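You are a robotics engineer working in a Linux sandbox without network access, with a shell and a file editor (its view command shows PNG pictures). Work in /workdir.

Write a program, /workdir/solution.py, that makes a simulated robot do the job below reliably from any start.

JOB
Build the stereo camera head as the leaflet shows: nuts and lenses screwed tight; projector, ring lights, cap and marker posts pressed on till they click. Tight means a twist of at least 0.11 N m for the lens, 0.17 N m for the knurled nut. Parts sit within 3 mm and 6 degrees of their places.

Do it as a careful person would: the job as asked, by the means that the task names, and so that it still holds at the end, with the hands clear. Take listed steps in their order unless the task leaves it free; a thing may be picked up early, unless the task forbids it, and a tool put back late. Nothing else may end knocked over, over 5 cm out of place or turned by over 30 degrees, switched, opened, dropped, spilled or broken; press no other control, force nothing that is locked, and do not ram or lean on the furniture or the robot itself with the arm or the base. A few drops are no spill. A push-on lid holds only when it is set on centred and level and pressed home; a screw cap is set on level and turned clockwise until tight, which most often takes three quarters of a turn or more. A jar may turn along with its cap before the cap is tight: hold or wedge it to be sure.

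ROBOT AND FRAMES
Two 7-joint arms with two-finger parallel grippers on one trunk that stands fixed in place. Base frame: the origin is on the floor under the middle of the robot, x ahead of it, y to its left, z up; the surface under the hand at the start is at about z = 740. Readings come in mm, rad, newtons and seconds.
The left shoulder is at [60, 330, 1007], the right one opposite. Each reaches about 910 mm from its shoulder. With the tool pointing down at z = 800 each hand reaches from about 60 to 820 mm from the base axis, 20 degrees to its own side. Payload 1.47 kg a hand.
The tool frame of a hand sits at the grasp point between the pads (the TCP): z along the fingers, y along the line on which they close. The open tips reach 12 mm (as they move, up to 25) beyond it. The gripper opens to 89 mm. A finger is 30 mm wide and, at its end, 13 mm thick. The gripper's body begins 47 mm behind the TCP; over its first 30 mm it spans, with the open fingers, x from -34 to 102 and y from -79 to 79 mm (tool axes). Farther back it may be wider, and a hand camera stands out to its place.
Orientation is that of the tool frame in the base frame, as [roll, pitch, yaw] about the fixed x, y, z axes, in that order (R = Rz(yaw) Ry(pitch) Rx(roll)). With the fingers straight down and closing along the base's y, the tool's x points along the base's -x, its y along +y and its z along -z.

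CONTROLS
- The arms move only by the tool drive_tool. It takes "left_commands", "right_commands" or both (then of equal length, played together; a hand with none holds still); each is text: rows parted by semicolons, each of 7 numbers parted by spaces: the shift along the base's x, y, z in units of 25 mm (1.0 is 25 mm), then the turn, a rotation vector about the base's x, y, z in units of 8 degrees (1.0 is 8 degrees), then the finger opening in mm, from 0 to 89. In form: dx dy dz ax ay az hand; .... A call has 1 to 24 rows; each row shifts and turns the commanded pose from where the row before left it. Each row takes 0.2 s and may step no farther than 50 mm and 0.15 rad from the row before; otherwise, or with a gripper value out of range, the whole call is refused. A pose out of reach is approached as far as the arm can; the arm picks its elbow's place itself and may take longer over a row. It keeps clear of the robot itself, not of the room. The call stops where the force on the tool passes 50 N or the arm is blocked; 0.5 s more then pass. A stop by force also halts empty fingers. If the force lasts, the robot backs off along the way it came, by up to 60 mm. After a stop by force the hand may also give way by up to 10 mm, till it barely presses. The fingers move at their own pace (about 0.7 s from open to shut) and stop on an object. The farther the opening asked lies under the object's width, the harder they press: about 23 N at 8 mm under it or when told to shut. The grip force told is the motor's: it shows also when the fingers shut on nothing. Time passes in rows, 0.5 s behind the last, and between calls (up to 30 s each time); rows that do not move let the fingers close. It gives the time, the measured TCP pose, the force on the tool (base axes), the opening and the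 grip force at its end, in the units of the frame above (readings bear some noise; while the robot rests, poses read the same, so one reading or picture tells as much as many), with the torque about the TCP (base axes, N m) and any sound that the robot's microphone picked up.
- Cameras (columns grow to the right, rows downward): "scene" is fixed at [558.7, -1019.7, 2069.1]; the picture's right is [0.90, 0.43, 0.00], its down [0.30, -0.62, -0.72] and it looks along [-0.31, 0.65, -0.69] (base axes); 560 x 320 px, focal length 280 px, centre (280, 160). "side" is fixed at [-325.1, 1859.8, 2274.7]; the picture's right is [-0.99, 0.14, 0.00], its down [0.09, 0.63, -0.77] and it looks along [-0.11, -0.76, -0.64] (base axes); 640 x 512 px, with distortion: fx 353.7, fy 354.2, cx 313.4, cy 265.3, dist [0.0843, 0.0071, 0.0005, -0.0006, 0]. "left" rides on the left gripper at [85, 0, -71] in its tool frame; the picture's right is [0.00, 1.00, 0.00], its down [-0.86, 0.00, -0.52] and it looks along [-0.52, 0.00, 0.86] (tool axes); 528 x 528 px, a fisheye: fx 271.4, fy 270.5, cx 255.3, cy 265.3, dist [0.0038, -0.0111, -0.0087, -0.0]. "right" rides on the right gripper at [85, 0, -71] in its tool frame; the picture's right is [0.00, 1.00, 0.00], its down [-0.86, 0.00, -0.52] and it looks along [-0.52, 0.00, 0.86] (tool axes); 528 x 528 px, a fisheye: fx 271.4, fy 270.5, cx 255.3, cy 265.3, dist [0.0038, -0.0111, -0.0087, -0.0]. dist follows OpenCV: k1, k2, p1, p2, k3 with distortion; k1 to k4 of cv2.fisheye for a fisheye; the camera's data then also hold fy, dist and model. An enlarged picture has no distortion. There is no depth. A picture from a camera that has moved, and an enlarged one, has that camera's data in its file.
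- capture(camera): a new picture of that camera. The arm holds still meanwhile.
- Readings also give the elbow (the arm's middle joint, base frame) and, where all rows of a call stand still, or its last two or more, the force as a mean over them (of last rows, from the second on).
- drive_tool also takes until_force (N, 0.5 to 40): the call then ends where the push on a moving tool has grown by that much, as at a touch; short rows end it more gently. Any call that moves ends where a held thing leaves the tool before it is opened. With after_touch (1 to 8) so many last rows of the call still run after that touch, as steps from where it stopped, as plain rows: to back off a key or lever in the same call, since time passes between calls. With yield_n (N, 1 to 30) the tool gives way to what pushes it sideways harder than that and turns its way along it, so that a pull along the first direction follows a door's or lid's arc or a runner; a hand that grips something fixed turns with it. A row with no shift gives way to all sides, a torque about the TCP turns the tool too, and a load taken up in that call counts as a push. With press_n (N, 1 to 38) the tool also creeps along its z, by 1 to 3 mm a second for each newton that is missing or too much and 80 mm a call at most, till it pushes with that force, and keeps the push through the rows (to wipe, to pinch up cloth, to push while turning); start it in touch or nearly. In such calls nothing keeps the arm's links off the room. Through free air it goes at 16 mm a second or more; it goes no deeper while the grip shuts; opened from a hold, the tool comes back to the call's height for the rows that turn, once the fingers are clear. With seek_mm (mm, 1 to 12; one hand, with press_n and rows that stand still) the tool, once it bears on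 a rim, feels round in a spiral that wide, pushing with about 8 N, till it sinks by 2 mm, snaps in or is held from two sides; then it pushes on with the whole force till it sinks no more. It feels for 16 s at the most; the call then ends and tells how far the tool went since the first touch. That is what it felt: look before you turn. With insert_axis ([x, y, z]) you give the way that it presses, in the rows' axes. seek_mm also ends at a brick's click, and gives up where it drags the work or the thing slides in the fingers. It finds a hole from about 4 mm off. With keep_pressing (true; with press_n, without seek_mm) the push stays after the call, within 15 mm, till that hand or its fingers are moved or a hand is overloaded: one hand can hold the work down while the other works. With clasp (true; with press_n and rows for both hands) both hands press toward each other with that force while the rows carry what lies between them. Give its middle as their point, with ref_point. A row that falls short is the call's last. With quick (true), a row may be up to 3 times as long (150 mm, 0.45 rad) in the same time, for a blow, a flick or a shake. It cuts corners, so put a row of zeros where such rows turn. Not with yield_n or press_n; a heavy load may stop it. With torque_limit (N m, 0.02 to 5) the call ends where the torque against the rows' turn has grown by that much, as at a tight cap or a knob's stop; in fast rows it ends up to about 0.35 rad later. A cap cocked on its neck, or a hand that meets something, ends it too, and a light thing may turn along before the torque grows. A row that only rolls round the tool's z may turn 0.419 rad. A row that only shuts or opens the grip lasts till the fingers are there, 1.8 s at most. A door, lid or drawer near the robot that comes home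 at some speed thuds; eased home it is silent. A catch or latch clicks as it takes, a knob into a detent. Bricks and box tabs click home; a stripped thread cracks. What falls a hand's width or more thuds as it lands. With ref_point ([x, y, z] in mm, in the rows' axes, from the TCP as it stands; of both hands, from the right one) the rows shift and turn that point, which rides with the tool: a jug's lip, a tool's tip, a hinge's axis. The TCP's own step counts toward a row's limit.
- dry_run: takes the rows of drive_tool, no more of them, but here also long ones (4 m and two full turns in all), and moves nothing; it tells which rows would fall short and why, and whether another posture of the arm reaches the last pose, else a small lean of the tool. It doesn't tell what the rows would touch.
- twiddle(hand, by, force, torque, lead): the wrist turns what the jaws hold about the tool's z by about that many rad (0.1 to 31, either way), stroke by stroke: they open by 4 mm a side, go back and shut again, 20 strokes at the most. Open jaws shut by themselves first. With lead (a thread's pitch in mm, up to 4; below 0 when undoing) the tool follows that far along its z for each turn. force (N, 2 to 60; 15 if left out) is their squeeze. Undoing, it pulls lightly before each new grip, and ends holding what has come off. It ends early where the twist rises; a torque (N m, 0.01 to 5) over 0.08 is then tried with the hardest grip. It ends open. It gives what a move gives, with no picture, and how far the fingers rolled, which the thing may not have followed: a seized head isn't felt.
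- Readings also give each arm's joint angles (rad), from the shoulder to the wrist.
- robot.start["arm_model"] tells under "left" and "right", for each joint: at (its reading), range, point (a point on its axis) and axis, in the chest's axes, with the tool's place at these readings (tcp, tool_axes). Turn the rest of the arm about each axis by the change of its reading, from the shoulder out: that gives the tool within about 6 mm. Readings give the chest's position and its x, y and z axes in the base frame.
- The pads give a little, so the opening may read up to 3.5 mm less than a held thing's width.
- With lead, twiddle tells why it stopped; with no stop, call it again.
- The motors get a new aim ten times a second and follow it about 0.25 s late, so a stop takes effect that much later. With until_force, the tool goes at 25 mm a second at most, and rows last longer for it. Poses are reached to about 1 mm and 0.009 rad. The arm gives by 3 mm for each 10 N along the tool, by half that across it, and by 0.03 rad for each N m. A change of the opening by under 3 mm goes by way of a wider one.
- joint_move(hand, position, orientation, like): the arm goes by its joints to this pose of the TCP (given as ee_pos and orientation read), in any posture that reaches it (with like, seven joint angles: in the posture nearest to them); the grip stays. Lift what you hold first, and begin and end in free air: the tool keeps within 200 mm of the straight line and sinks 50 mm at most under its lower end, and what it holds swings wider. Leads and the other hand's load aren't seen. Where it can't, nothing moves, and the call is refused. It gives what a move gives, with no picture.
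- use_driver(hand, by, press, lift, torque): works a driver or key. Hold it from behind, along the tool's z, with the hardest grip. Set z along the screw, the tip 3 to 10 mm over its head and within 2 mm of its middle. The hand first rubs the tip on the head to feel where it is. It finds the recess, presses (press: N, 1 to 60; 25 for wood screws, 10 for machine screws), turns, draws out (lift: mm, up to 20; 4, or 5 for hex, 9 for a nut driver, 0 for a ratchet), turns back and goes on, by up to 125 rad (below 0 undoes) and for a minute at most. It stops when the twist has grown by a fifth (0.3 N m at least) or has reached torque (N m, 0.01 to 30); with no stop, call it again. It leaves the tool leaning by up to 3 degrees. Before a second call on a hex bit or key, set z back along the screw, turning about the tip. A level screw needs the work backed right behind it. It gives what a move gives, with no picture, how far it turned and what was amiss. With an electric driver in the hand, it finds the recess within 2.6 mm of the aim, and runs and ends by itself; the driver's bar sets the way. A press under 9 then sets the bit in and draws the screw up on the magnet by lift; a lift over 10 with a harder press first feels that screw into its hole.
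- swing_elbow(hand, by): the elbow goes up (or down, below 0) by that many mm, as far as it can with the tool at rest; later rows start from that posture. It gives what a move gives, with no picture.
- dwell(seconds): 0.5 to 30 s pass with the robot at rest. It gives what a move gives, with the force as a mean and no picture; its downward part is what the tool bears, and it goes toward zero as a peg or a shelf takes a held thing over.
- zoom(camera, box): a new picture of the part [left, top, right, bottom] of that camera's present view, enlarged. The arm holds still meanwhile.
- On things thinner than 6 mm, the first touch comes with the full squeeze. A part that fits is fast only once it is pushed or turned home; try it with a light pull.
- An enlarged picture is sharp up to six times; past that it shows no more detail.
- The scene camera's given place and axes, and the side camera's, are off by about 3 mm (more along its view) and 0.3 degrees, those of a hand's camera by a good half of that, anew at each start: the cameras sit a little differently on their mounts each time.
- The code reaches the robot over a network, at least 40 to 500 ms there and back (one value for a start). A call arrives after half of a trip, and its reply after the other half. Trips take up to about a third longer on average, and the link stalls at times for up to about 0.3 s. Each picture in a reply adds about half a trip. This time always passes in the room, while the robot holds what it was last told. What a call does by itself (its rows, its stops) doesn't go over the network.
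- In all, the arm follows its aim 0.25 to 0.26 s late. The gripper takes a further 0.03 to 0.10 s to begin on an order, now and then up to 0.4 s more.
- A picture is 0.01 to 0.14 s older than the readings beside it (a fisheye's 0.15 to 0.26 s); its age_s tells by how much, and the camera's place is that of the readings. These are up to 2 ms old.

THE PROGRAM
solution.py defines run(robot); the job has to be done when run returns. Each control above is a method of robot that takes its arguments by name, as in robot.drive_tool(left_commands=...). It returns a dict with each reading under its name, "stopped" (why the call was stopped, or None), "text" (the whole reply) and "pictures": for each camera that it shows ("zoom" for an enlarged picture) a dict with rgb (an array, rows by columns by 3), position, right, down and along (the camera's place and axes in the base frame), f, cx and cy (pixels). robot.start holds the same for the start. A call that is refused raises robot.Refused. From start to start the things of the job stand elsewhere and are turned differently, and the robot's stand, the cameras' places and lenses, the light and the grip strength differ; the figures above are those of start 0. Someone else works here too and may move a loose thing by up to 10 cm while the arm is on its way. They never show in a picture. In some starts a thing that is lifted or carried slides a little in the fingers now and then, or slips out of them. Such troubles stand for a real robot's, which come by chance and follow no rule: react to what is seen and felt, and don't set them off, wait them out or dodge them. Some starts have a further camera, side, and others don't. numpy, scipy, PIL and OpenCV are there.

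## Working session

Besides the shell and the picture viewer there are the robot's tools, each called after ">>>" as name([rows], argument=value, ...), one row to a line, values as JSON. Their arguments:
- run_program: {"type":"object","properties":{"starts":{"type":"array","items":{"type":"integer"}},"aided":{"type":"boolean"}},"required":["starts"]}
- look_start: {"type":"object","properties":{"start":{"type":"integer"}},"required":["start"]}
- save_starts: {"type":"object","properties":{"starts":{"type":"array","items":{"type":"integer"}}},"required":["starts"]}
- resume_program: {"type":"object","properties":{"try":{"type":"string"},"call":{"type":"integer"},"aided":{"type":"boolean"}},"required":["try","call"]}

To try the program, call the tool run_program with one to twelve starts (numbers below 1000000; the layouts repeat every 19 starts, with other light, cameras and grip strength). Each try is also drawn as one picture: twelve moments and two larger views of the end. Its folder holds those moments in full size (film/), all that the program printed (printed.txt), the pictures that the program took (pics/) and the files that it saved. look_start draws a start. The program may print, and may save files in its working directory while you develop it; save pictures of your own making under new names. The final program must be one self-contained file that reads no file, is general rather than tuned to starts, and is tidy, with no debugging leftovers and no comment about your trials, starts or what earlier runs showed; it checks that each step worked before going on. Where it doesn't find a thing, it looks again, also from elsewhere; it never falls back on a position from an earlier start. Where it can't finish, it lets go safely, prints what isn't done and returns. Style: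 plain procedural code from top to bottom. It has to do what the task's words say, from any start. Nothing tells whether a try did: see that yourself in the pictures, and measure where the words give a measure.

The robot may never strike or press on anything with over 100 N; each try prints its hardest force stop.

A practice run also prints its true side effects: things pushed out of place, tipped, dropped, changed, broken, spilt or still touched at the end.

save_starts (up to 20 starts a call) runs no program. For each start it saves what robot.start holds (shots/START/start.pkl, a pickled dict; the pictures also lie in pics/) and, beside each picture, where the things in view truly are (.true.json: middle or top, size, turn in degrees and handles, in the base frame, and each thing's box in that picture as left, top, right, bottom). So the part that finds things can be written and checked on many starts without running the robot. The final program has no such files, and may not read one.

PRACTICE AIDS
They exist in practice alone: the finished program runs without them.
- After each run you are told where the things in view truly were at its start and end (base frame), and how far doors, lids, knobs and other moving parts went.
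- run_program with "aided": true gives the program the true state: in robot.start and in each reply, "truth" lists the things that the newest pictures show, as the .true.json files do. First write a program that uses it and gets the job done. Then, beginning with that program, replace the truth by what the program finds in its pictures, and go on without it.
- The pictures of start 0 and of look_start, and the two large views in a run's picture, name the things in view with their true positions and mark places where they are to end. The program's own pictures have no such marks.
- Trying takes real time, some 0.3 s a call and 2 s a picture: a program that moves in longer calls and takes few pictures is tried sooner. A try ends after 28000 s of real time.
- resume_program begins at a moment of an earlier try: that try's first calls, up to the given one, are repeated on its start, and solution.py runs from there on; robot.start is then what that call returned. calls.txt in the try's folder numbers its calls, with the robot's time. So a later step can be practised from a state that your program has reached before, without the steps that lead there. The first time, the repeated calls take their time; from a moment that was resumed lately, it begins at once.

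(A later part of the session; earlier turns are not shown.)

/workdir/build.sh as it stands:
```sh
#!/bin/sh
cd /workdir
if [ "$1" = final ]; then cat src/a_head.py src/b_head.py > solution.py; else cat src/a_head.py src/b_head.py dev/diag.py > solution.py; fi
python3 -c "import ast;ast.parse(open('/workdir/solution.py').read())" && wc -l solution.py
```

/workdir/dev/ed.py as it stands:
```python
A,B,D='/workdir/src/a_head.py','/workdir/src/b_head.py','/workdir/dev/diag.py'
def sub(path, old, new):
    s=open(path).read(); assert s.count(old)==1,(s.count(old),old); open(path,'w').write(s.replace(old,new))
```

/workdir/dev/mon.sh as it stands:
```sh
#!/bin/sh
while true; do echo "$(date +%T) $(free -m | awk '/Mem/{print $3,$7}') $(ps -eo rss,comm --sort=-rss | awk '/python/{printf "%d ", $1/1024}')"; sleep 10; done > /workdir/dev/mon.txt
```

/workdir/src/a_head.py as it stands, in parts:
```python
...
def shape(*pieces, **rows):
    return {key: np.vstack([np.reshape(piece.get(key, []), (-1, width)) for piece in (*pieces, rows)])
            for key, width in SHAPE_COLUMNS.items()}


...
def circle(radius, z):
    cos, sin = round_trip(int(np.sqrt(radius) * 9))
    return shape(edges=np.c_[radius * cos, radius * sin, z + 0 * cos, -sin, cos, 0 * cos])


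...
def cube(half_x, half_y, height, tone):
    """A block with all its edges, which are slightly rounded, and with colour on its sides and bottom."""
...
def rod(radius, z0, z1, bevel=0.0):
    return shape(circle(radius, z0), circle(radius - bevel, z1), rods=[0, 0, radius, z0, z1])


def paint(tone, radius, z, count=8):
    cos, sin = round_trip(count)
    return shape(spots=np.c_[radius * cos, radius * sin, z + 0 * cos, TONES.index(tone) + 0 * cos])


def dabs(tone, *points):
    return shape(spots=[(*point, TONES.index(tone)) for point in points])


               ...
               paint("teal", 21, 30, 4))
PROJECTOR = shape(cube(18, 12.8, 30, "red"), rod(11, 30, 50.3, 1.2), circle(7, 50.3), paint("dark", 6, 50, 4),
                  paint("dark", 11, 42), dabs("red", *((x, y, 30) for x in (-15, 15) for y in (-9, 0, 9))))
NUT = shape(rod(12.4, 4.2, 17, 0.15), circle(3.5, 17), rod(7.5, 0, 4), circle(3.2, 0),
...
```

```bash
cd /workdir; sed -n 421,820p src/b_head.py
```

```text
    """Looks at the body from all sides with both hands to learn how their cameras sit."""
    views = [look_from(hand, state.body[:3, 3] + (0, 20 * side, 22), 150, wrist, 220, 10)
             for hand, side in SIDE.items() for wrist in (70, 185, 300)]
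    state.body = laid_flat(fit_cameras(views, state.body))


def laid_flat(place):
    return pose((*place[:2, 3], state.table), turn("z", heading(place)))


def lowest_point(form, place):
    return apply(place, np.vstack(list(solid_corners(form))))[:, 2].min()


def attitudes(spec):
    """The ways in which a part may be tilted after a fall."""
    if is_long(spec):
        return [turn("x", along) @ turn("y", across) for along in (0, -8, 8, -16, 16) for across in range(-80, 81, 20)]
    if spec.shape is POST:
        return [turn("y", angle) for angle in (0, *range(46, 131, 14))]
    return [turn("y", angle) @ turn("z", spin) for angle in range(0, 181, 30)
            for spin in range(0, spec.symmetry if angle % 180 and spec.symmetry else 1, 30)]


def lying(spec, attitude, foot):
    """The pose of a part with this attitude, with its middle over the origin and its lowest point so high."""
    place = pose(-attitude[:, 2] * (1, 1, 0) * spec.size[2] / 2, attitude)
    return raised(place, foot - lowest_point(spec.shape, place))


def is_steady(attitude):
    return np.abs(attitude[2]).max() > 0.999


def props_for(spec):
    """For each place of a fallen part's middle, the height of what it could lean on."""
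    return height_map(LEAFLET, np.linalg.norm(np.multiply(spec.size, (1, 1, 0.5))))


def hunt(name, search, feet):
    """Poses in which a search shows a fallen part with its lowest point about so high over the
    table, each after its score, the likeliest first. A part that is not level needs a prop."""
    spec, guesses = KINDS[name], []
    grid = grid_of(search.area, search.cell)
    inner = 0.6 * min(spec.size[0], spec.size[2] / 2)
    under, beside = (height_at(heights, grid) - state.table for heights in (height_map(margin=inner), props_for(spec)))
    for attitude, foot in product(attitudes(spec), feet):
        rest, propped = lying(spec, attitude, foot), beside > max(foot - 6, 1)
        if foot == 0 or propped.any():
            steady = foot == 0 and is_steady(attitude)
            weights = np.where(under < middle_of(spec, rest)[2] - inner, 1, 0.5) * np.where(propped | steady, 1, 0.6)
            guesses += candidates(spec, search, rest, 3, weights * (propped | (foot == 0)))
    guesses.sort(key=lambda pair: -pair[0] * (1 - share_buried(spec, pair[1])))
    return sorted((settle(spec, guess, search.views) for _, guess in guesses[:50]), key=lambda pair: -pair[0])


def settle(spec, guess, views):
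    """Fits a part freely, among the known things. Gives its score and its pose."""
    place = fit(spec.shape, guess, views, leeway_of(6, 6, 6, 15, 15, 15), 5.0, pivot=UP * spec.size[2] / 2)
    views = [screened(view, *pieces_near(place)) for view in views]
    room = np.interp(share_buried(spec, place), (0.2, 0.6), (1, 0.3))
    return room * likeness(spec.shape, place, views) * np.sqrt(colour_match(spec.shape, place, views)), place


def look_round(point, radius, distance, half):
    """A search, from three sides, of the square round a point."""
    views = [look_from(nearer_hand(point), point, radius, wrist, distance, 18) for wrist in (70, 170, 270)]
    return new_search(views, np.repeat(np.round(point[:2]), 2) + (-half, half, -half, half), COARSE)


def look_alikes(spec, place):
    """Poses that are easily mixed up with this one: turned round, slid along, tilted a little, or resting otherwise."""
    middle, slides = middle_of(spec, place), np.multiply((0, -0.13, 0.13, -0.28, 0.28), spec.size[2])
    for axis, angle, slide in *product("z", (0, 90, 180, 270), slides), *product("xyz", (-20, -10, 10, 20), (0,)):
        yield pose(middle, turn(axis, angle)) @ shifted(place, -middle) @ pose(UP * slide)
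    for attitude, yaw in product(filter(is_steady, attitudes(spec)), range(0, 360, 30)):
        yield shifted(lying(spec, turn("z", yaw) @ attitude, state.table), middle * (1, 1, 0))


def best_pose(name, search, guess):
    """The likeliest pose of a part, fallen or not, in a small search, after its score."""
    spec, last = KINDS[name], 0.0
    score, place = settle(spec, guess, search.views)
    if score < 0.8:
        score, place = max([(score, place), *hunt(name, search, FEET)], key=lambda pair: pair[0])
    while last + 0.03 < score < 0.8:
        last, others = score, [settle(spec, other, search.views) for other in look_alikes(spec, place)]
        score, place = max([(score, place), *others], key=lambda pair: pair[0])
    if spec.shape is RING:
        twins = place, place @ pose(UP * spec.size[2], turn("x", 180))
        lit = [(share_of_lamps(twin, search.views), twin) for twin in twins]
        place = max((0.1, max(twins, key=tilt)), *lit, key=lambda pair: pair[0])[1]
    place = right_way_round(spec, place, search.views)
    if tilt(place) < 5 and place[2, 3] < state.table + 3:
        place = fit(spec.shape, laid_flat(place), search.views, resting_leeway(np.eye(4)), 2.0)
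    return score, place


def share_of_lamps(place, views):
    """How much red shows where a ring light in this pose has its lamps."""
    lamps, shares = LAMPS["spots"][:, :3], [0.0]
    for view in views:
        if in_sight(view, RING, place, lamps).mean() > 0.5:
            colours = sample(view.image, project(view, apply(place, lamps))[None])[0]
            shares.append(tones(view, colours)[TONES.index("red")].mean())
    return max(shares)


def examine(name, place):
    """Looks closely at what may be a part lying about like this. Notes it if it is one, and tells whether it is."""
    spec = KINDS[name]
    search = look_round(middle_of(spec, place), 35 + max(spec.size), 280 if is_long(spec) else 200, 20)
    score, place = best_pose(name, search, place)
    found = score > 0.5 and lowest_point(spec.shape, place) < height_at(props_for(spec), middle_of(spec, place)) + 10
    if found:
        state.things.append(Record(name=name, pose=place, fast=False))
    return found


def examine_suspects(name, search, feet):
    """Examines the three likeliest places in a search, till a part is found."""
    points = []
    for score, place in hunt(name, search, feet):
        point = middle_of(KINDS[name], place)
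        if score > 0.25 and len(points) < 3 and all(np.linalg.norm(point - other) > 20 for other in points):
            points.append(point)
            if examine(name, place):
                return


def look_on_seat(name, spot):
    """Looks whether a part that has been lost sight of is on its place already, and notes it if so."""
    spec, seat = KINDS[name], seat_of(name, spot)
    view = look_from(nearer_hand(seat[:3, 3]), middle_of(spec, seat), max(90, spec.size[1]), 120, 170, 25)
    thing = Record(name=name, pose=seat, fast=False)
    try:
        if inspect(view, thing, spot) is not None and colour_match(spec.shape, thing.pose, [view]) > 0.5:
            state.things.append(thing)
    except Trouble:
        return False
    return bool(on_seat(name, spot))


def on_seat(name, spot):
    """The known parts of this kind that stand on this place, well or badly."""
    return [thing for thing in known(name) if apart(thing.pose, seat_of(name, spot)) < 5 and tilt(thing.pose) < 8]


def matches(thing, others):
    """Whether one of the others is of the same kind and stands at the same place."""
    return any(other.name == thing.name and np.linalg.norm(twist_to(thing.pose, other.pose)[:3]) < 6
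               and abs(tilt(thing.pose) - tilt(other.pose)) < 6 for other in others)


def trace(lost, seat_spot, offset):
    """Searches for a part round the place where it was last, on its seat first if that is near."""
    if seat_spot and apart(lost.pose, seat_of(lost.name, seat_spot)) < 90 and look_on_seat(lost.name, seat_spot):
        return
    point = np.array([*lost.pose[:2, 3] + offset / 2, state.table])
    examine_suspects(lost.name, look_round(point, 170, 280, 150), FEET)


def take_stock(name, spot):
    """Finds the body and the loose parts anew, and looks again, also from elsewhere, for what is
    lacking. Tells whether a part of this kind has been found."""
    earlier = state.things
    for offset in (0, 50, -40):
        search, first_time = survey(offset), state.body is None
        note_fixtures(search)
        if state.body is None:
            continue
        if first_time:
            note_parts(search)
            calibrate()
        if first_time or not offset:
            state.things = []
        trusted = earlier + state.things
        note_parts(search)
        for thing in [thing for thing in state.things if not first_time and not matches(thing, trusted)]:
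            forget(thing)
            examine(thing.name, thing.pose)
        for lost in earlier:
            if lacking(lost.name) and not matches(lost, state.things):
                trace(lost, spot if lost.name == name else None, offset)
        if lacking(name):
            examine_suspects(name, new_search(search.views, WORK_AREA, COARSE), FEET[:1])
        if known(name) and (offset or not any(map(lacking, KINDS))):
            return True
    return False


def measure_body(view, form):
    """The body slides easily, so it is measured again whenever it is about to be worked on."""
    place, score = best_fit(form, nudged(state.body, 8), view, leeway_of(10, 10, 0.1, 0, 0, 3), 6.0, enough=0.58)
    if score < 0.45:
        raise Trouble("the body is not where it was")
    state.body = laid_flat(place)


def measure_thing(hand, thing):
    """Measures a part from close by. A long one shows even a small error in the camera's height,
    which its fit has to allow for."""
    spec, leeway = KINDS[thing.name], resting_leeway(thing.pose)
    view = look(hand, middle_of(spec, thing.pose), 14 + max(spec.size[1], 0.55 * spec.size[2], 25))
    view = screened(view, *pieces_near(thing.pose, thing))
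    slack = leeway_of(0, 0, 2 * is_long(spec), 0, 0, 0)
    place, score = best_fit(spec.shape, nudged(thing.pose, 4), view, leeway + slack, 4.0, enough=0.65)
    if score < 0.47:
        raise Trouble(f"the {thing.name} is not where it was")
    thing.pose = place if tilt(thing.pose) > 0.5 else raised(place, thing.pose[2, 3] - place[2, 3])


def inspect(view, thing, spot):
    """Measures how a part that has been let go sits on the body. Gives its height over its seat
    if it is centred and upright there, else None."""
    spec = KINDS[thing.name]
    if thing.name == "face plate":
        height = spec.seat if thing.fast else thing.pose[2, 3] - state.table
        measure_body(view, shape(assembly(), moved(PLATE, 0, 0, height)))
    else:
        measure_body(screened(view, (spec.shape, thing.pose)), assembly())
    seat, view = seat_of(thing.name, spot), screened(view, (assembly(), state.body))
    expected = thing.pose[2, 3] - seat[2, 3]
    heights = sorted(np.arange(0, spec.rim - spec.seat + 3, 2.5), key=lambda height: abs(height - expected))
    starts = [pose(seat[:3, 3] + UP * height, thing.pose[:3, :3]) for height in heights]
    thing.pose, score = best_fit(spec.shape, [*starts, thing.pose], view, leeway_of(4, 4, 4, 3, 3, 3), 3.0)
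    if score < 0.5:
        raise Trouble(f"the {thing.name} is not where it was put")
    if apart(thing.pose, seat) > (4.5 if spec.pitch else 2.7) or tilt(thing.pose) > 5:
        return None
    centred = pose((*seat[:2, 3], thing.pose[2, 3]), turn("z", heading(thing.pose)))
    thing.pose = fit(spec.shape, centred, [view], leeway_of(0.15, 0.15, 3, 0, 0, 2), 2.0)
    return thing.pose[2, 3] - seat[2, 3]


# ------------------------------------------------------------------ choosing a grip

@lru_cache(maxsize=None)
def grips(name, fallen):
    """Ways to grip a part: the tool's pose in the part's frame, the width held, and a cost.
    A fallen part may be gripped from any side; a fallen plate needs a deep grip."""
    spec, result = KINDS[name], []
    height, depth = spec.hold
    offsets, leans = (0, -7, 7), (0, -7, 7, -14, 14, -22, 22, -30, 30, -38, 38, -46, 46, -54, 54, -62, 62)
    if is_long(spec):
        offsets, height = (0, -20, 20, -40, 40), height - 5 * fallen
    elif fallen:
        offsets, leans = (0, -6, 6, -11, 11), np.arange(-180, 181, 7.5)
    for yaw, lean, offset, share in product(range(0, 360, 90 if spec.symmetry else 15), leans, offsets, (1, 0.65, 0.3)):
        width = 2 * spec.size[0 if yaw % 180 else 1]
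        if width < 75:
            attitude = fingers_down(yaw, lean)
            level = spec.size[2] - height if abs(lean) > 100 and spec.shape is not POST else height
            tip = UP * level + attitude @ (offset, 0, share * depth)
            if is_long(spec):
                tip = np.array([0, offset, level - share * depth + 15 * abs(attitude[2, 0])])
            tool = pose(tip - attitude[:, 2] * tip_reach(width), attitude)
            result.append(Record(pose=tool, width=width, lean=lean, offset=offset,
                                 family=(yaw % (spec.symmetry or 15), lean, offset, share),
                                 cost=14 * abs(offset) / offsets[-1] + 20 * (1 - share)))
    return result + shaft_grips() if fallen and spec.shape is POST else result


def shaft_grips():
    """Ways to grip a lying post by its shaft, good only for laying it down elsewhere."""
    result = []
    for yaw, lean, height in product(range(0, 360, 15), (-105, -90, -75, 75, 90, 105), (15, 28, 40)):
        attitude = fingers_down(yaw, lean)
        result.append(Record(pose=pose(UP * height + attitude[:, 2] * (3 - tip_reach(14)), attitude), width=14,
                             lean=lean, offset=0, family=("shaft", lean, height), cost=20 - height / 4))
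    return result


def strain(hand, tool):
    """How awkward a pose is for an arm; infinite if it can't be counted on."""
    across, sloping = (-SIDE[hand] * apply(tool, [(0, 0, 0), (0, 0, -200)])[:, 1]).max(), abs(tool[2, 1])
    if across > 190 or sloping > 0.77 or tool[2, 2] > -0.45:
        return np.inf
    spare, wrist = spare_reach(hand, raised(tool, 30)), wrist_turn(hand, tool)
    if spare < 14 or not 45 < wrist < 335 or wrist_bend(hand, tool) < 12:
        return np.inf
    return (0.5 * (180 - tilt(tool)) + 50 * sloping + 0.6 * max(50 - spare, 0) + 0.03 * abs(wrist - 130)
            + 0.04 * max(across + 60, 0))


def withdrawn(tool, height):
    """The tool drawn back to a greater height, square to the line on which its fingers close."""
    way = UP - tool[2, 1] * tool[:3, 1]
    return shifted(tool, height * way / way[2])


def crowding(tool, width, maps):
    """How tight the room is for the hand in this pose, and how far it may open there."""
    for heights, (_, leeway, cost) in zip(maps, MARGINS):
        opening = round(width + 2 * leeway)
        way = [tool] if abs(tool[2, 1]) < 0.1 else [withdrawn(tool, height) for height in (0, 20, 50)]
        if all(room_under(hand_points(opening, round(width)), place, heights) > 0.6 for place in way):
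            return cost, opening
    return np.inf, None


def is_in_view(hand, tool, thing, heights):
    """Whether the hand's camera has a free view of the part from just over this pose."""
    eye = (withdrawn(tool, 20) @ state.hands[hand].mount)[:3, 3]
    return room_under(np.linspace(middle_of(KINDS[thing.name], thing.pose), eye, 30)[4:], np.eye(4), heights) > 0


def plan_move(things, targets, straight=False):
    """Chooses one of the things, rather the first, and a hand and a grip with which it can be brought
    to one of the targets. Doubt, after troubles, lets other choices than the easiest have their turn."""
    options, best, landings, chance = [], None, {}, np.random.default_rng(int(state.doubt))
    for number, thing in enumerate(things):
        maps = height_maps(thing)
        for hand, grip in product(SIDE, grips(thing.name, tilt(thing.pose) > 10)):
            if not (straight and (grip.lean or grip.offset)):
                cost = grip.cost + strain(hand, thing.pose @ grip.pose) + 30 * number + state.doubt * chance.random()
                options.append((cost, number, hand, grip, maps))
    for cost, number, hand, grip, maps in sorted(options, key=lambda option: option[0]):
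        if cost >= (best.cost if best else np.inf):
            break
        thing = things[number]
        tightness, opening = crowding(thing.pose @ grip.pose, grip.width, maps)
        if opening is None:
            continue
        tightness += 0 if is_in_view(hand, thing.pose @ grip.pose, thing, maps[-1]) else 50
        key = number, hand, grip.family
        if key not in landings:
            landings[key] = landing(hand, thing.name, grip, targets, maps)
        if landings[key] and cost + tightness + landings[key].cost < (best.cost if best else np.inf):
            end = landings[key]
            best = Record(cost=cost + tightness + end.cost, thing=thing, hand=hand, grip=grip, opening=opening,
                          target=end.tool @ np.linalg.inv(grip.pose), release=end.opening)
    return best


def landing(hand, name, grip, targets, maps):
    """The best tool pose in which a part held in this grip can be set on one of the targets."""
    on_table, best = targets[0][2, 3] == state.table, None
    ends = table_ends(KINDS[name], grip, targets) if on_table else seat_ends(KINDS[name], grip, targets[0])
    for cost, tool in sorted(((cost + strain(hand, tool), tool) for cost, tool in ends), key=lambda end: end[0]):
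        if cost >= (best.cost if best else np.inf):
            break
        tightness, opening = crowding(tool, grip.width, maps)
        if cost + tightness < (best.cost if best else np.inf):
            best = Record(cost=cost + tightness, tool=tool, opening=opening)
    return best


def seat_ends(spec, grip, seat):
    """The tool poses, each after its cost, in which a held part sits on a seat."""
    return [(0, seat @ pose((0, 0, 0), turn("z", yaw)) @ grip.pose) for yaw in range(0, 360, spec.symmetry or 15)]


def table_ends(spec, grip, spots):
    """The tool poses, each after its cost, in which a held part is put on one of the spots: standing,
    so little tilted that it rights itself, on its side with its top along the spot's x, or upside down."""
    if is_long(spec):
        return [(0, spot @ pose((0, 0, 0), turn("z", yaw)) @ grip.pose) for spot in spots for yaw in (0, 180)]
    ends, harmless = [], 0.5 * np.degrees(np.arctan(2 * spec.size[0] / spec.size[2]))
    ways = [(90, 0, 150), (90, 3, 190), (100, 3, 210), (180, 0, 350)]
    if spec.shape is not POST:
        ways += [(0, 0, 0), (harmless / 2, 0, 20), (harmless, 0, 45)]
    for slant, gap, cost in ways:
        attitude = fingers_down(0, grip.lean - np.copysign(slant, grip.lean))
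        if attitude[2, 2] < -0.45:
            part = pose((0, 0, 0), attitude) @ np.linalg.inv(grip.pose)
            tool = pose(-np.r_[middle_of(spec, part)[:2], lowest_point(spec.shape, part) - gap], attitude)
            for spot, yaw in product(spots, range(0, 360, 45)):
                turned = pose((0, 0, 0), turn("z", yaw))
                ends.append((cost + 60 * (slant > 45) * (1 - (turned @ part)[0, 2]), spot @ turned @ tool))
    return ends


def handy_turn(spec, spot, maps):
    """The spot, turned so that a part lying on it with its top along x is easiest to grip
    at a slant, after the cost of that grip."""
    options, width = [], 2 * spec.size[0]
    for hand, yaw, attitude in product(SIDE, range(0, 360, 30), (fingers_down(0, 45), fingers_down(180, -45))):
        place, tip = spot @ pose((0, 0, 0), turn("z", yaw)), (spec.hold[0] - spec.size[2] / 2, 0, 14)
        tool = place @ pose(tip - attitude[:, 2] * tip_reach(width), attitude)
        if strain(hand, tool) < np.inf:
            options.append((strain(hand, tool) + crowding(tool, width, maps)[0], place))
    return min(options, key=lambda option: option[0], default=(np.inf, spot))


def free_spots(thing):
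    """Upright poses on the table near the body where there is room for a part and a hand."""
    spec, points = KINDS[thing.name], part_points(thing.name)
    spots = [laid_flat(state.body @ pose((x, y, 0))) for x in range(-140, 161, 20) for y in range(-240, 241, 20)]
    for margin in (32, 14):
        heights = height_map(thing, margin)
        free = [spot for spot in spots if room_under(points, spot, heights) > -1]
        free = sorted(free, key=lambda spot: abs(spot[1, 3]) + 0.5 * spot[0, 3])[:60:5]
        if free and is_long(spec):
            return free
        if free:
            maps = height_maps(thing)
            turned = [handy_turn(spec, spot, maps) for spot in free]
            return [spot for cost, spot in turned if cost < np.inf] or free
    raise Trouble(f"there is no room to put the {thing.name} down")
```

```bash
cd /workdir; sed -n 821,1200p src/b_head.py; cat dev/diag.py
```

```text
# ------------------------------------------------------------------ handling parts

def take(plan):
    """Goes to a part, watching that it stays in place, and grips it."""
    hand, thing, grip = plan.hand, plan.thing, plan.grip
    planned = thing.pose
    top = apply(thing.pose, part_points(thing.name))[:, 2].max()
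    over = top + 5 - apply(thing.pose @ grip.pose, hand_points(plan.opening))[:, 2].min()
    make_way_for(hand)
    travel(hand, withdrawn(thing.pose @ grip.pose, over + 25), plan.opening)
    for height in (over, 3):
        measure_thing(hand, thing)
        if apart(planned, thing.pose) > 8:
            raise Trouble(f"the {thing.name} has moved")
        if drive(hand, withdrawn(thing.pose @ grip.pose, height), stride=4, until_force=5):
            raise Trouble(f"the fingers met something on their way to the {thing.name}")
    drive(hand, thing.pose @ grip.pose, stride=2, until_force=5)
    set_fingers(hand, grip.width - FIRM_GRIP)
    if not -4.5 < gap_of(hand) - grip.width < 2.5:
        set_fingers(hand, plan.opening)
        raise Trouble(f"the fingers did not get the {thing.name}")
    if not is_long(KINDS[thing.name]):
        set_fingers(hand, gap_of(hand) - LIGHT_GRIP)
    miss = apply(np.linalg.inv(tool_pose(hand)), (thing.pose @ grip.pose)[:3, 3])
    state.hands[hand].load = Record(thing=thing, hold=pose(miss * (1, 0, 1)) @ np.linalg.inv(grip.pose))


def tool_for(hand, place):
    """The tool pose that brings the held part to this place."""
    return place @ np.linalg.inv(state.hands[hand].load.hold)


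def held_pose(hand):
    return tool_pose(hand) @ state.hands[hand].load.hold


def measure_load(hand, view):
    """Measures how the part sits in the fingers, where it may have slid down and tilted."""
    load = state.hands[hand].load
    spec = KINDS[load.thing.name]
    starts = [raised(held_pose(hand), -sunk) for sunk in (0, 2.5, 5, 7.5, 10)]
    for leeway in (leeway_of(0.15, 1.5, 4, 3, 4, 3), leeway_of(4, 1.5, 4, 5, 8, 3)):
        place, score = best_fit(spec.shape, starts, view, leeway, 3.0, enough=0.75,
                                axes=turn("z", yaw_of(tool_pose(hand))), pivot=UP * spec.hold[0])
        if score > 0.55:
            load.hold = np.linalg.inv(tool_pose(hand)) @ place
            return
    raise Trouble(f"the {load.thing.name} hangs askew in the fingers")


def let_go(hand, opening):
    arm = state.hands[hand]
    if arm.load:
        arm.load.thing.pose, arm.load = held_pose(hand), None
    set_fingers(hand, opening)
    drive(hand, raised(arm.aim, 30), stride=10)


def set_down(hand, place, opening):
    """Stands the held part on the table."""
    travel(hand, raised(tool_for(hand, place), 20))
    drive(hand, raised(tool_for(hand, place), -4), stride=2, until_force=3)
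    let_go(hand, opening)


def drag(thing):
    """Draws a part that can't be gripped toward free room, with shut fingertips pressed on it."""
    points, middle = apply(thing.pose, part_points(thing.name)), middle_of(KINDS[thing.name], thing.pose)
    top = points[np.linalg.norm((points - middle)[:, :2], axis=1) < 16, 2].max()
    maps, options = height_maps(thing), []
    for cos, sin in zip(*round_trip(16)):
        way = np.array([cos, sin, 0])
        clutter = np.mean([height_at(maps[0], points + step * way) for step in (15, 30, 45, 60)]) - state.table
        outside = max(abs(middle[0] + 48 * cos - state.body[0, 3]) - 160, 0)
        for hand, yaw in product(SIDE, range(0, 360, 30)):
            tool = pose((*middle[:2], top + tip_reach(0)), fingers_down(yaw))
            cost = sum(strain(hand, place) + crowding(place, 0, maps)[0] for place in (tool, shifted(tool, 48 * way)))
            options.append((cost + 20 * clutter + 5 * outside, hand, tool, way))
    cost, hand, tool, way = min(options, key=lambda option: option[0])
    if cost == np.inf:
        raise Trouble(f"there is no way to get at the {thing.name}")
    make_way_for(hand)
    travel(hand, raised(tool, 20), 0)
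    drive(hand, raised(tool, -12), stride=2, until_force=2)
    drive(hand, shifted(state.hands[hand].aim, 48 * way), stride=2.05, press_n=4)
    drive(hand, raised(state.hands[hand].aim, 40), stride=10)
    thing.pose = shifted(thing.pose, 45 * way)


def pull_plate_closer(thing):
    """Rakes the plate toward the robot with leaning fingertips if it lies too far out."""
    hand = nearer_hand(thing.pose[:3, 3])
    outward = thing.pose[:3, 0] * np.sign(thing.pose[0, 0])
    upright = pose(thing.pose[:3, 3] + UP * 50, fingers_down(0))
    heights, pull = height_map(thing, 8), 0
    while spare_reach(hand, shifted(upright, -pull * outward)) < 45 and pull < 120:
        ahead = shifted(thing.pose, -(pull + 22) * outward)
        if room_under(part_points(thing.name), ahead, heights) < -2:
            break
        pull += 4
    if pull < 15:
        return
    attitude = fingers_down(np.degrees(np.arctan2(-outward[1], -outward[0])), 35)

    def rake(beyond):
        edge = thing.pose[:3, 3] * (1, 1, 0) + (29 + beyond) * outward + UP * (state.table + 2)
        return pose(edge - attitude @ (-15, 0, tip_reach(70)), attitude)

    make_way_for(hand)
    travel(hand, raised(rake(16), 50), 70)
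    for height in (18, 0):
        measure_thing(hand, thing)
        drive(hand, raised(rake(16), height), stride=3, until_force=4)
    start = tool_pose(hand)
    drive(hand, rake(4 - pull), stride=5, until_force=12)
    thing.pose = shifted(thing.pose, -outward * max(apart(start, tool_pose(hand)) - 12, 0))
    drive(hand, shifted(state.hands[hand].aim, 5 * outward + 45 * UP), stride=10)
    measure_thing(hand, thing)


# ------------------------------------------------------------------ building

def aim_at_seat(hand, name, spot, turned):
    """Holds the part over its place and measures both in the same pictures. Gives the pose
    in which the part will be home."""
    spec = KINDS[name]
    hover = raised(tool_for(hand, seat_of(name, spot) @ turned), spec.rim - spec.seat + 20)
    if is_long(spec):
        beyond, before = (shifted(hover, (x, 0, 0)) for x in (65, -65))
        hover = beyond if spare_reach(hand, beyond) > 20 else before
    travel(hand, hover)
    rim = apply(seat_of(name, spot), (0, 0, spec.rim - spec.seat))
    view = wide = look(hand, rim, 140 if is_long(spec) else 115)
    if not is_long(spec):
        view = look(hand, rim + UP * (6 + spec.size[2] / 2), 22 + max(spec.size[0], spec.size[2] / 2))
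    measure_load(hand, view)
    in_hand = (spec.shape, held_pose(hand))
    measure_body(screened(wide, in_hand), assembly())
    seat = seat_of(name, spot)
    if spec.base:
        form, height = spec.base
        expected = state.body @ pose((*spot, height))
        view = screened(view, in_hand, (PLATE, seat_of("face plate", (0, 0))))
        place, score = best_fit(form, [expected], view, leeway_of(0.6, 0.6, 0, 0, 0, 0), 1.5)
        if score > 0.4:
            seat = shifted(seat, (place - expected)[:3, 3] * (1, 1, 0))
    return seat @ turned


def height_over(hand, home):
    return held_pose(hand)[2, 3] - home[2, 3]


def touch_down(hand, home):
    """Brings the held part just over the mouth of its place, and lowers it a little way or till
    it meets something. Gives its height over home then."""
    arm = state.hands[hand]
    spec = KINDS[arm.load.thing.name]
    drop = spec.rim - spec.seat
    over = raised(tool_for(hand, home), drop + 3.5)
    path = [raised(arm.aim, max(over[2, 3] - arm.aim[2, 3], 0)), over]
    for _ in range(3):
        if drive(hand, *path, stride=5, until_force=6) or apart(held_pose(hand), home) < 0.8:
            break
        path = [over]
    if apart(held_pose(hand), home) > 4:
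        raise Trouble("the hand does not get over the place")
    drive(hand, raised(over, -10.5), stride=1.5, until_force=3)
    return height_over(hand, home)


def enter(hand, home):
    """Sets the held part into the mouth of its place, feeling for it if it lands on the rim. A part
    with a thread sinks in so little that the rim's height is felt first, to tell the two apart."""
    spec = KINDS[state.hands[hand].load.thing.name]
    drop = spec.rim - spec.seat
    if spec.pitch:
        inside = np.clip(touch_down(hand, shifted(home, 4.5 * tool_pose(hand)[:3, 1])) - 0.55, drop - 2.5, drop + 3)
        tries = [(0, 0), (0, 0), *zip(*round_trip(6))]
        return any(touch_down(hand, shifted(home, (1.5 * x, 1.5 * y, 0))) < inside for x, y in tries)
    if touch_down(hand, home) > drop - 4:
        drive(hand, pause=2, press_n=6, seek_mm=3, insert_axis=[0, 0, -1])
    return height_over(hand, home) < drop - 4


def push_home(hand, home, gently=False):
    """Pushes the held part straight down, harder step by step, till it is home and has clicked, if it
    is one that clicks. One that bears the hardest push there has clicked unheard. Tells whether it is home."""
    arm = state.hands[hand]
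    spec = KINDS[arm.load.thing.name]
    if not is_long(spec):
        set_fingers(hand, gap_of(hand) - FIRM_GRIP)
    for force in (4,) if gently else (6, 10, 14, 20, 27):
        if height_over(hand, home) < 1.5 and (state.clicked or not spec.clicks):
            return True
        if height_over(hand, home) > 9:
            drive(hand, raised(arm.aim, 6 - height_over(hand, home)), stride=3, until_force=force)
        drive(hand, raised(arm.aim, -max(height_over(hand, home), 0) - force / 3), stride=1.5, until_force=force)
    return state.clicked or not gently and abs(height_over(hand, home)) < 2


def roll(hand, clockwise, sink, opening):
    """Rows that turn the tool about the upright, in rad, and the pose in which they end."""
    aim = state.hands[hand].aim
    count = int(abs(clockwise) / 0.41) + 1
    rows = [row(np.divide(sink, count), -UP * clockwise / count, opening)] * count
    return rows, pose(aim[:3, 3] + sink, turn("z", -np.degrees(clockwise)) @ aim[:3, :3])


def screw_tight(hand, home, opening):
    """Runs the gripped part down its thread in long strokes and tightens it. Tells whether
    the twist that was asked for came up."""
    arm = state.hands[hand]
    spec = KINDS[arm.load.thing.name]
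    axis, lowest = arm.aim[:3, 3].copy(), tool_for(hand, home)[2, 3]
    load, arm.load = arm.load, None
    for _ in range(10):
        wound = SIDE[hand] * joints_of(hand)[6]
        axis[2] = max(axis[2] - spec.pitch * (wound + 2.9) / (2 * np.pi), lowest)
        rows, goal = roll(hand, wound + 2.9, axis - arm.aim[:3, 3], 0)
        if play(hand, rows, goal, torque_limit=0.55 * spec.torque):
            break
        wound = SIDE[hand] * joints_of(hand)[6]
        rows, goal = roll(hand, wound - 2.9, axis - arm.aim[:3, 3], opening)
        still = (0, 0, 0), (0, 0, 0)
        play(hand, [row(*still, opening), *rows, row(*still, 0)], goal)
        if abs(gap_of(hand) - 2 * spec.size[0]) > 4.5:
            raise Trouble(f"the {load.thing.name} left its thread")
    for _ in range(3):
        reply = call("twiddle", hand=hand, by=4, lead=spec.pitch, torque=spec.torque)
        arm.aim, arm.opening, arm.landings = tool_pose(hand), gap_of(hand), 1
        if reply["stopped"]:
            break
    load.thing.pose = pose((*arm.aim[:2, 3], home[2, 3]))
    return "rose to the torque" in str(reply["stopped"])


def fetch(name, spot):
    """Grips a loose part so that it can be set on its place. One that has fallen over, or that can't be
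    brought there in one grip, is first stood on a free spot; one that can't be gripped is dragged free."""
    spec, seat = KINDS[name], seat_of(name, spot)
    for number in range(5):
        astray = [thing for thing in known(name) if tilt(thing.pose) > 1 or thing.pose[2, 3] > state.table + 9]
        things = on_seat(name, spot) or astray[:1] or sorted(known(name), key=lambda thing: -spot[1] * thing.pose[1, 3])
        thing = things[0]
        if is_long(spec) and not astray:
            pull_plate_closer(thing)
        directly = tilt(thing.pose) < 25 or name in ("marker post", "face plate") or number > 1
        plan = directly and plan_move(things, [seat])
        if plan:
            take(plan)
            return plan
        plan = plan_move([thing], free_spots(thing))
        if plan:
            take(plan)
            set_down(plan.hand, plan.target, plan.release)
        else:
            drag(thing)
        forget(thing)
        if not examine(name, thing.pose):
            state.things.append(thing)
            raise Trouble(f"the {name} is not where it was put")
    raise Trouble(f"there is no way to grip the {name}")


def put_on(name, spot):
    """Brings a part to its place and starts it there; one without a thread is pushed home at once,
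    unless it has to click and the hand leans too far for that."""
    spec, plan = KINDS[name], fetch(name, spot)
    hand, turned = plan.hand, np.linalg.inv(seat_of(name, spot)) @ plan.target
    state.clicked = False
    for _ in range(4):
        home = aim_at_seat(hand, name, spot, turned)
        if enter(hand, home):
            plan.thing.fast = not spec.pitch and push_home(hand, home, spec.clicks and abs(plan.grip.lean) > 40)
            state.body = shifted(state.body, (held_pose(hand) - home)[:3, 3] * (1, 1, 0))
            let_go(hand, plan.release)
            return plan.thing
    raise Trouble(f"the {name} does not go into its place")


def fasten(thing, spot):
    """Grips a part that has been started on its place, and screws or pushes it home."""
    spec, home = KINDS[thing.name], seat_of(thing.name, spot)
    plan = plan_move([thing], [home], straight=bool(spec.pitch))
    if not plan:
        raise Trouble(f"there is no way to grip the {thing.name}")
    take(plan)
    if spec.pitch:
        thing.fast = screw_tight(plan.hand, home, plan.grip.width + 9)
    else:
        thing.fast = push_home(plan.hand, home)
    let_go(plan.hand, plan.opening)


def back_off():
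    """Puts back whatever the hands hold and lifts them clear."""
    for hand, arm in state.hands.items():
        if arm.load:
            opening = gap_of(hand) + 12
            try:
                set_down(hand, arm.load.thing.pose, opening)
            except Trouble:
                arm.load = None
                drive(hand, raised(arm.aim, -100), stride=3, until_force=3)
                let_go(hand, opening)
        elif arm.opening < gap_of(hand) - 3:
            let_go(hand, gap_of(hand) + 12)
        elif hand == state.worker:
            drive(hand, withdrawn(arm.aim, 30), stride=10)


def finish(thing, spot):
    """Looks at a part that has been started on its place, and works on it till it is seen to be home."""
    spec, turns = KINDS[thing.name], 0
    for _ in range(6):
        view = look(state.worker, middle_of(spec, seat_of(thing.name, spot)), max(90, spec.size[1]))
        height = inspect(view, thing, spot)
        if height is not None and thing.fast and height < 2.5:
            return thing
        if height is None or height > spec.rim - spec.seat + 1 or turns == 2 and not thing.fast:
            thing, turns = put_on(thing.name, spot), 0
        else:
            fasten(thing, spot)
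            turns += 1
    raise Trouble(f"the {thing.name} does not get home")


def install(name, spot):
    """One step of the leaflet, tried again after each trouble. Tells whether it is done."""
    for attempt in range(10):
        state.doubt = 12.0 * max(attempt - 1, 0)
        try:
            if (attempt or not known(name)) and not take_stock(name, spot):
                print(f"The {'body' if state.body is None else name} is nowhere to be seen.")
                return False
            forget(finish((on_seat(name, spot) or [put_on(name, spot)])[0], spot))
            state.built.append((name, spot))
            return True
        except Trouble as trouble:
            print(f"Trying again: {trouble}.")
            back_off()
    return False


def begin(robot):
    state.robot, state.reading = robot, dict(robot.start)
    state.body, state.built, state.things, state.fixtures = None, [], [], []
    for hand in SIDE:
        lens = robot.start["pictures"].get(hand) or robot.capture(camera=hand)["pictures"][hand]
        state.hands[hand] = Record(aim=tool_pose(hand), landings=1, opening=89, load=None, parked=False, lens=lens,
                                   mount=np.linalg.inv(tool_pose(hand)) @ camera_pose(lens), camera_error=np.eye(4))


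def clear_hands():
    """Parks both hands. One that is stopped on its way backs off and tries again."""
    for hand, _ in product(SIDE, range(3)):
        try:
            park(hand)
        except Trouble:
            state.worker = hand
            back_off()


def run(robot):
    begin(robot)
    try:
        clear_hands()
        for name, spot in STEPS:
            if not install(name, spot):
                break
        clear_hands()
    except Trouble as trouble:
        print(f"Stopping: {trouble}.")
    left_over = [name for name, _ in STEPS[len(state.built):]]
    print("Not done: " + ", ".join(left_over) + "." if left_over else "The stereo camera head is built.")


# ---- development only: logging against the truth
import pickle, time, traceback
LOG, REPLIES, TRUTH = [], [], {}
_N = {"stereo head body": "body", "dot projector": "projector", "diffuser cap": "cap", "knurled nut": "nut"}
np.set_printoptions(precision=1, suppress=True, linewidth=200)
def log(*a):
    LOG.append(f"{len(REPLIES):4d} {state.reading.get('clock', 0):5.0f} " + " ".join(str(x) for x in a))
    with open("log.txt", "a") as f: f.write(LOG[-1] + "\n")
def true_of(name, point):
    c = [t for t in state.reading.get("truth") or [] if _N.get(t["name"], t["name"]) == name]
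    if not c: return "-"
    t = min(c, key=lambda t: np.linalg.norm(np.subtract(t["centre"], point)))
    return f"true-est {np.subtract(t['centre'], point)} yaw {t['yaw']} tilt {t['tilt']}"
def wrap(name, after=None, before=None):
    inner = globals()[name]
    def outer(*a, **k):
        b = before(*a, **k) if before else None
        r = inner(*a, **k)
        if after: after(r, b, *a, **k)
        return r
    globals()[name] = outer
def _call(r, b, control, **k):
    pics = {c: {x: y for x, y in p.items() if x != "rgb"} for c, p in r.get("pictures", {}).items()}
    REPLIES.append((control, k, dict(r, pictures=pics)))
    extra = {x: str(v)[:70] for x, v in r.items() if v is not None and not x.startswith(("stopped in", "hardest", "stops so", "left_", "right_", "chest", "text", "pictures", "clock", "truth", "left joints", "right joints"))}
    if "stopped" in extra: extra["stopped"] = str(r["stopped"]).split("): ")[-1].split(";")[0][:60]
    h = "left" if "left_commands" in k or k.get("hand") == "left" else "right"
    if extra and control != "zoom": log("   ", control[:5], {x: v for x, v in k.items() if "commands" not in x and x != "hand"}, extra, r[h + "_ee_pos"], "F", r[h + "_contact_force"], "gap", r[h + "_finger_gap"])
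wrap("call", _call)
SCORE = [0]
def _bf(r, b, *a, **k): SCORE[0] = round(float(r[1]), 2)
wrap("best_fit", _bf)
def _lk(r, b, *a, **k): SCORE[0] = round(float(r), 2)
wrap("likeness", _lk)
wrap("install", None, lambda name, spot: STEP.__setitem__(0, name) or log("==", name, spot))
wrap("take_stock", lambda r, b, *a: log("stock", [(t.name[:4], t.pose[:2, 3].round().astype(int).tolist(), round(tilt(t.pose))) for t in state.things] if len(state.built) else len(state.things), "body", state.body[:3, 3], round(heading(state.body), 1)))
wrap("calibrate", lambda r, b, *a: log("cameras", [twist_to(np.eye(4), h.camera_error) * [1, 1, 1, 57.3, 57.3, 57.3] for h in state.hands.values()]))
wrap("plan_move", lambda r, b, *a, **k: log("plan", r and (r.hand, round(r.cost), tuple(x if isinstance(x, str) else float(x) for x in r.grip.family), "tilt", round(tilt(r.thing.pose)), round(tilt(r.target)), "at", r.thing.pose[:3, 3], "yaw", round(yaw_of(r.thing.pose @ r.grip.pose)), "->", round(yaw_of(r.target @ r.grip.pose)), r.opening, r.release)))
wrap("measure_thing", lambda r, b, hand, t: log("  thing", SCORE[0], "moved", t.pose[:3, 3] - b[:3, 3], true_of(t.name, middle_of(KINDS[t.name], t.pose))), lambda hand, t: t.pose)
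wrap("measure_body", lambda r, b, v, f: log("  body", SCORE[0], "moved", state.body[:3, 3] - b[:3, 3], round(heading(state.body), 2), true_of("body", state.body[:3, 3] + UP * 27)), lambda v, f: state.body)
def _ml(r, b, hand, v):
    l = state.hands[hand].load; d = tool_pose(hand) @ b
    log("  load", SCORE[0], "slid", held_pose(hand)[:3, 3] - d[:3, 3], np.degrees(turn_between(d, held_pose(hand))), true_of(l.thing.name, middle_of(KINDS[l.thing.name], held_pose(hand))))
wrap("measure_load", _ml, lambda hand, v: state.hands[hand].load.hold)
wrap("aim_at_seat", lambda r, b, hand, name, spot, turned: log("  seat", SCORE[0], "shift", (r - seat_of(name, spot))[:2, 3]))
HOME = [None]
def _rel(hand): return held_pose(hand)[:3, 3] - HOME[0][:3, 3]
def _drive(r, b, hand, *p, **k):
    if HOME[0] is not None and state.hands[hand].load: log("     rel", _rel(hand), round(tilt(held_pose(hand)), 1), "stop" if r else "", {x: v for x, v in k.items() if x in ("until_force", "press_n")})
wrap("drive", _drive)
def _home(hand, home, *a): HOME[0] = home
def _done(tag):
    def f(r, b, *a): HOME[0] = None; log("  " + tag, r)
    return f
wrap("enter", _done("entered"), _home)
wrap("push_home", _done("pushed"), _home)
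wrap("park", lambda r, b, hand: b[0] or abs(b[1]) < 1.5 and abs(joints_of(hand)[0]) < 0.8 or log("  parked", hand, "J1", b[1], "->", joints_of(hand)[:3]), lambda hand: (state.hands[hand].parked, joints_of(hand)[0]))
wrap("look_on_seat", lambda r, b, *a: log("  on seat?", r))
CASES = []
def _truths(name): return [(t["centre"], t["tilt"]) for t in state.reading.get("truth") or [] if _N.get(t["name"], t["name"]) == name]
def _case(what, name, search, feet):
    CASES.append(dict(what=what, name=name, call=len(REPLIES), count=len(search.views), area=search.area, feet=feet, things=[(x.name, x.pose) for x in state.things], body=state.body, fixtures=[("leaflet" if f is LEAFLET else "rack" if f is RACK else "neighbour", p) for f, p in state.fixtures], errors={k: a.camera_error for k, a in state.hands.items()}, built=list(state.built)))
    pickle.dump(CASES, open("cases.pkl", "wb"))
def _hunt(r, b, name, search, feet):
    _case("hunt", name, search, feet)
    if search.area[1] - search.area[0] > 50: log("  hunt", name, np.array(search.area), [(round(float(s), 2), middle_of(KINDS[name], p).round().astype(int).tolist(), round(tilt(p))) for s, p in r[:5]], "truth", _truths(name), "cpu", round(time.process_time() - b))
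wrap("hunt", _hunt, lambda *a: time.process_time())
wrap("best_pose", lambda r, b, name, search, guess: log("  examined", name, round(float(r[0]), 2), middle_of(KINDS[name], r[1]), "tilt", round(tilt(r[1])), true_of(name, middle_of(KINDS[name], r[1])), "cpu", round(time.process_time() - b)), lambda *a: time.process_time())
wrap("drag", lambda r, b, t: log("  dragged", b[:3, 3], t.pose[:3, 3], _truths(t.name)), lambda t: t.pose)
wrap("set_down", lambda r, b, hand, place, opening: log("  set down", place[:3, 3], round(tilt(place))))
wrap("note_fixtures", lambda r, b, s: b or log("  leaflet", [(p[:2, 3], round(heading(p))) for f, p in state.fixtures if f is not RACK]), lambda s: len(state.fixtures))
STEP = [None]
def _bo():
    HOME[0] = None
    log("!! back off", traceback.format_exc().strip().split("\n")[-1][19:], "score", SCORE[0], [(t["centre"], t["tilt"]) for t in state.reading.get("truth") or [] if _N.get(t["name"], t["name"]) == STEP[0]])
wrap("back_off", None, _bo)
wrap("screw_tight", lambda r, b, *a: log("  tight", r, "calls", len(REPLIES) - b), lambda *a: len(REPLIES))
wrap("inspect", lambda r, b, v, t, spot: log("  inspect", SCORE[0], "height", r and round(r, 1), "off", (t.pose - seat_of(t.name, spot))[:2, 3], true_of(t.name, middle_of(KINDS[t.name], t.pose))))
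wrap("pull_plate_closer", lambda r, b, t: log("  raked", t.pose[:3, 3] - b[:3, 3], round(heading(t.pose) - heading(b), 1)), lambda t: t.pose)
_run = run
def run(robot):
    t0 = time.process_time()
    try:
        _run(robot)
        T = [t for c in ("scene",) for t in robot.capture(camera=c).get("truth") or []]
        log("truth", [(t["name"][:9], t["centre"], t["yaw"], t["tilt"]) for t in T])
    finally:
        log("end", "built", len(state.built), "cpu", round(time.process_time() - t0))
        pickle.dump((dict(robot.start, pictures={c: {x: y for x, y in p.items() if x != "rgb"} for c, p in robot.start["pictures"].items()}), REPLIES), open("replies.pkl", "wb"))
```

```bash
cd /workdir; export OMP_NUM_THREADS=1 OPENBLAS_NUM_THREADS=1; pkill -f mon.sh; cp src/a_head.py dev/a_v8pre.py; cp src/b_head.py dev/b_v8pre.py; ./build.sh; timeout 250 python3 dev/t56.py; python3 - <<'E'
exec(open('/workdir/dev/ed.py').read())
sub(A, '''PROJECTOR = shape(cube(18, 12.8, 30, "red"), rod(11, 30, 50.3, 1.2), circle(7, 50.3), paint("dark", 6, 50, 4),
                  paint("dark", 11, 42), dabs("red", *((x, y, 30) for x in (-15, 15) for y in (-9, 0, 9))))''',
'''PROJECTOR = shape(cube(18, 12.8, 30, "red"), rod(11, 30, 50.3, 1.2), paint("dark", 6, 50, 4), paint("dark", 11, 42),
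                  dabs("red", *((x, y, 30) for x in (-15, 15) for y in (-9, 0, 9))))''')
E
./build.sh; timeout 250 python3 dev/t56.py
```

```text
1842 solution.py
028_start231 [(0.82, 0.6), (0.57, 0.5), (0.56, 0.4)]
027_start204 [(0.81, 1.1), (0.68, 0.8), (0.64, 0.7)]
031_start195 [(0.83, 0.1), (0.6, 0.1), (0.62, 0.2)]
028_start219 [(0.72, 1.0), (0.66, 0.2), (0.57, 0.6)]
031_start215 [(0.73, 0.9), (0.73, 0.3), (0.64, 0.5)]
031_start205 [(0.8, 1.0), (0.67, -0.4), (0.62, 0.4)]
028_start211 [(0.85, 1.0), (0.58, 0.4), (0.58, 0.5)]
028_start242 [(0.78, 0.4), (0.63, 0.2), (0.6, -0.0)]
1842 solution.py
028_start231 [(0.81, 0.8), (0.68, 0.5), (0.68, 0.4)]
027_start204 [(0.8, 1.2), (0.72, 0.8), (0.74, 0.8)]
031_start195 [(0.81, 0.2), (0.72, 0.1), (0.71, 0.3)]
028_start219 [(0.81, 1.1), (0.7, 0.2), (0.66, 0.5)]
031_start215 [(0.83, 1.0), (0.76, 0.3), (0.76, 0.4)]
031_start205 [(0.84, 1.0), (0.73, -0.4), (0.74, 0.4)]
028_start211 [(0.81, 0.8), (0.67, 0.4), (0.7, 0.5)]
028_start242 [(0.75, 0.5), (0.7, 0.2), (0.68, 0.1)]
```

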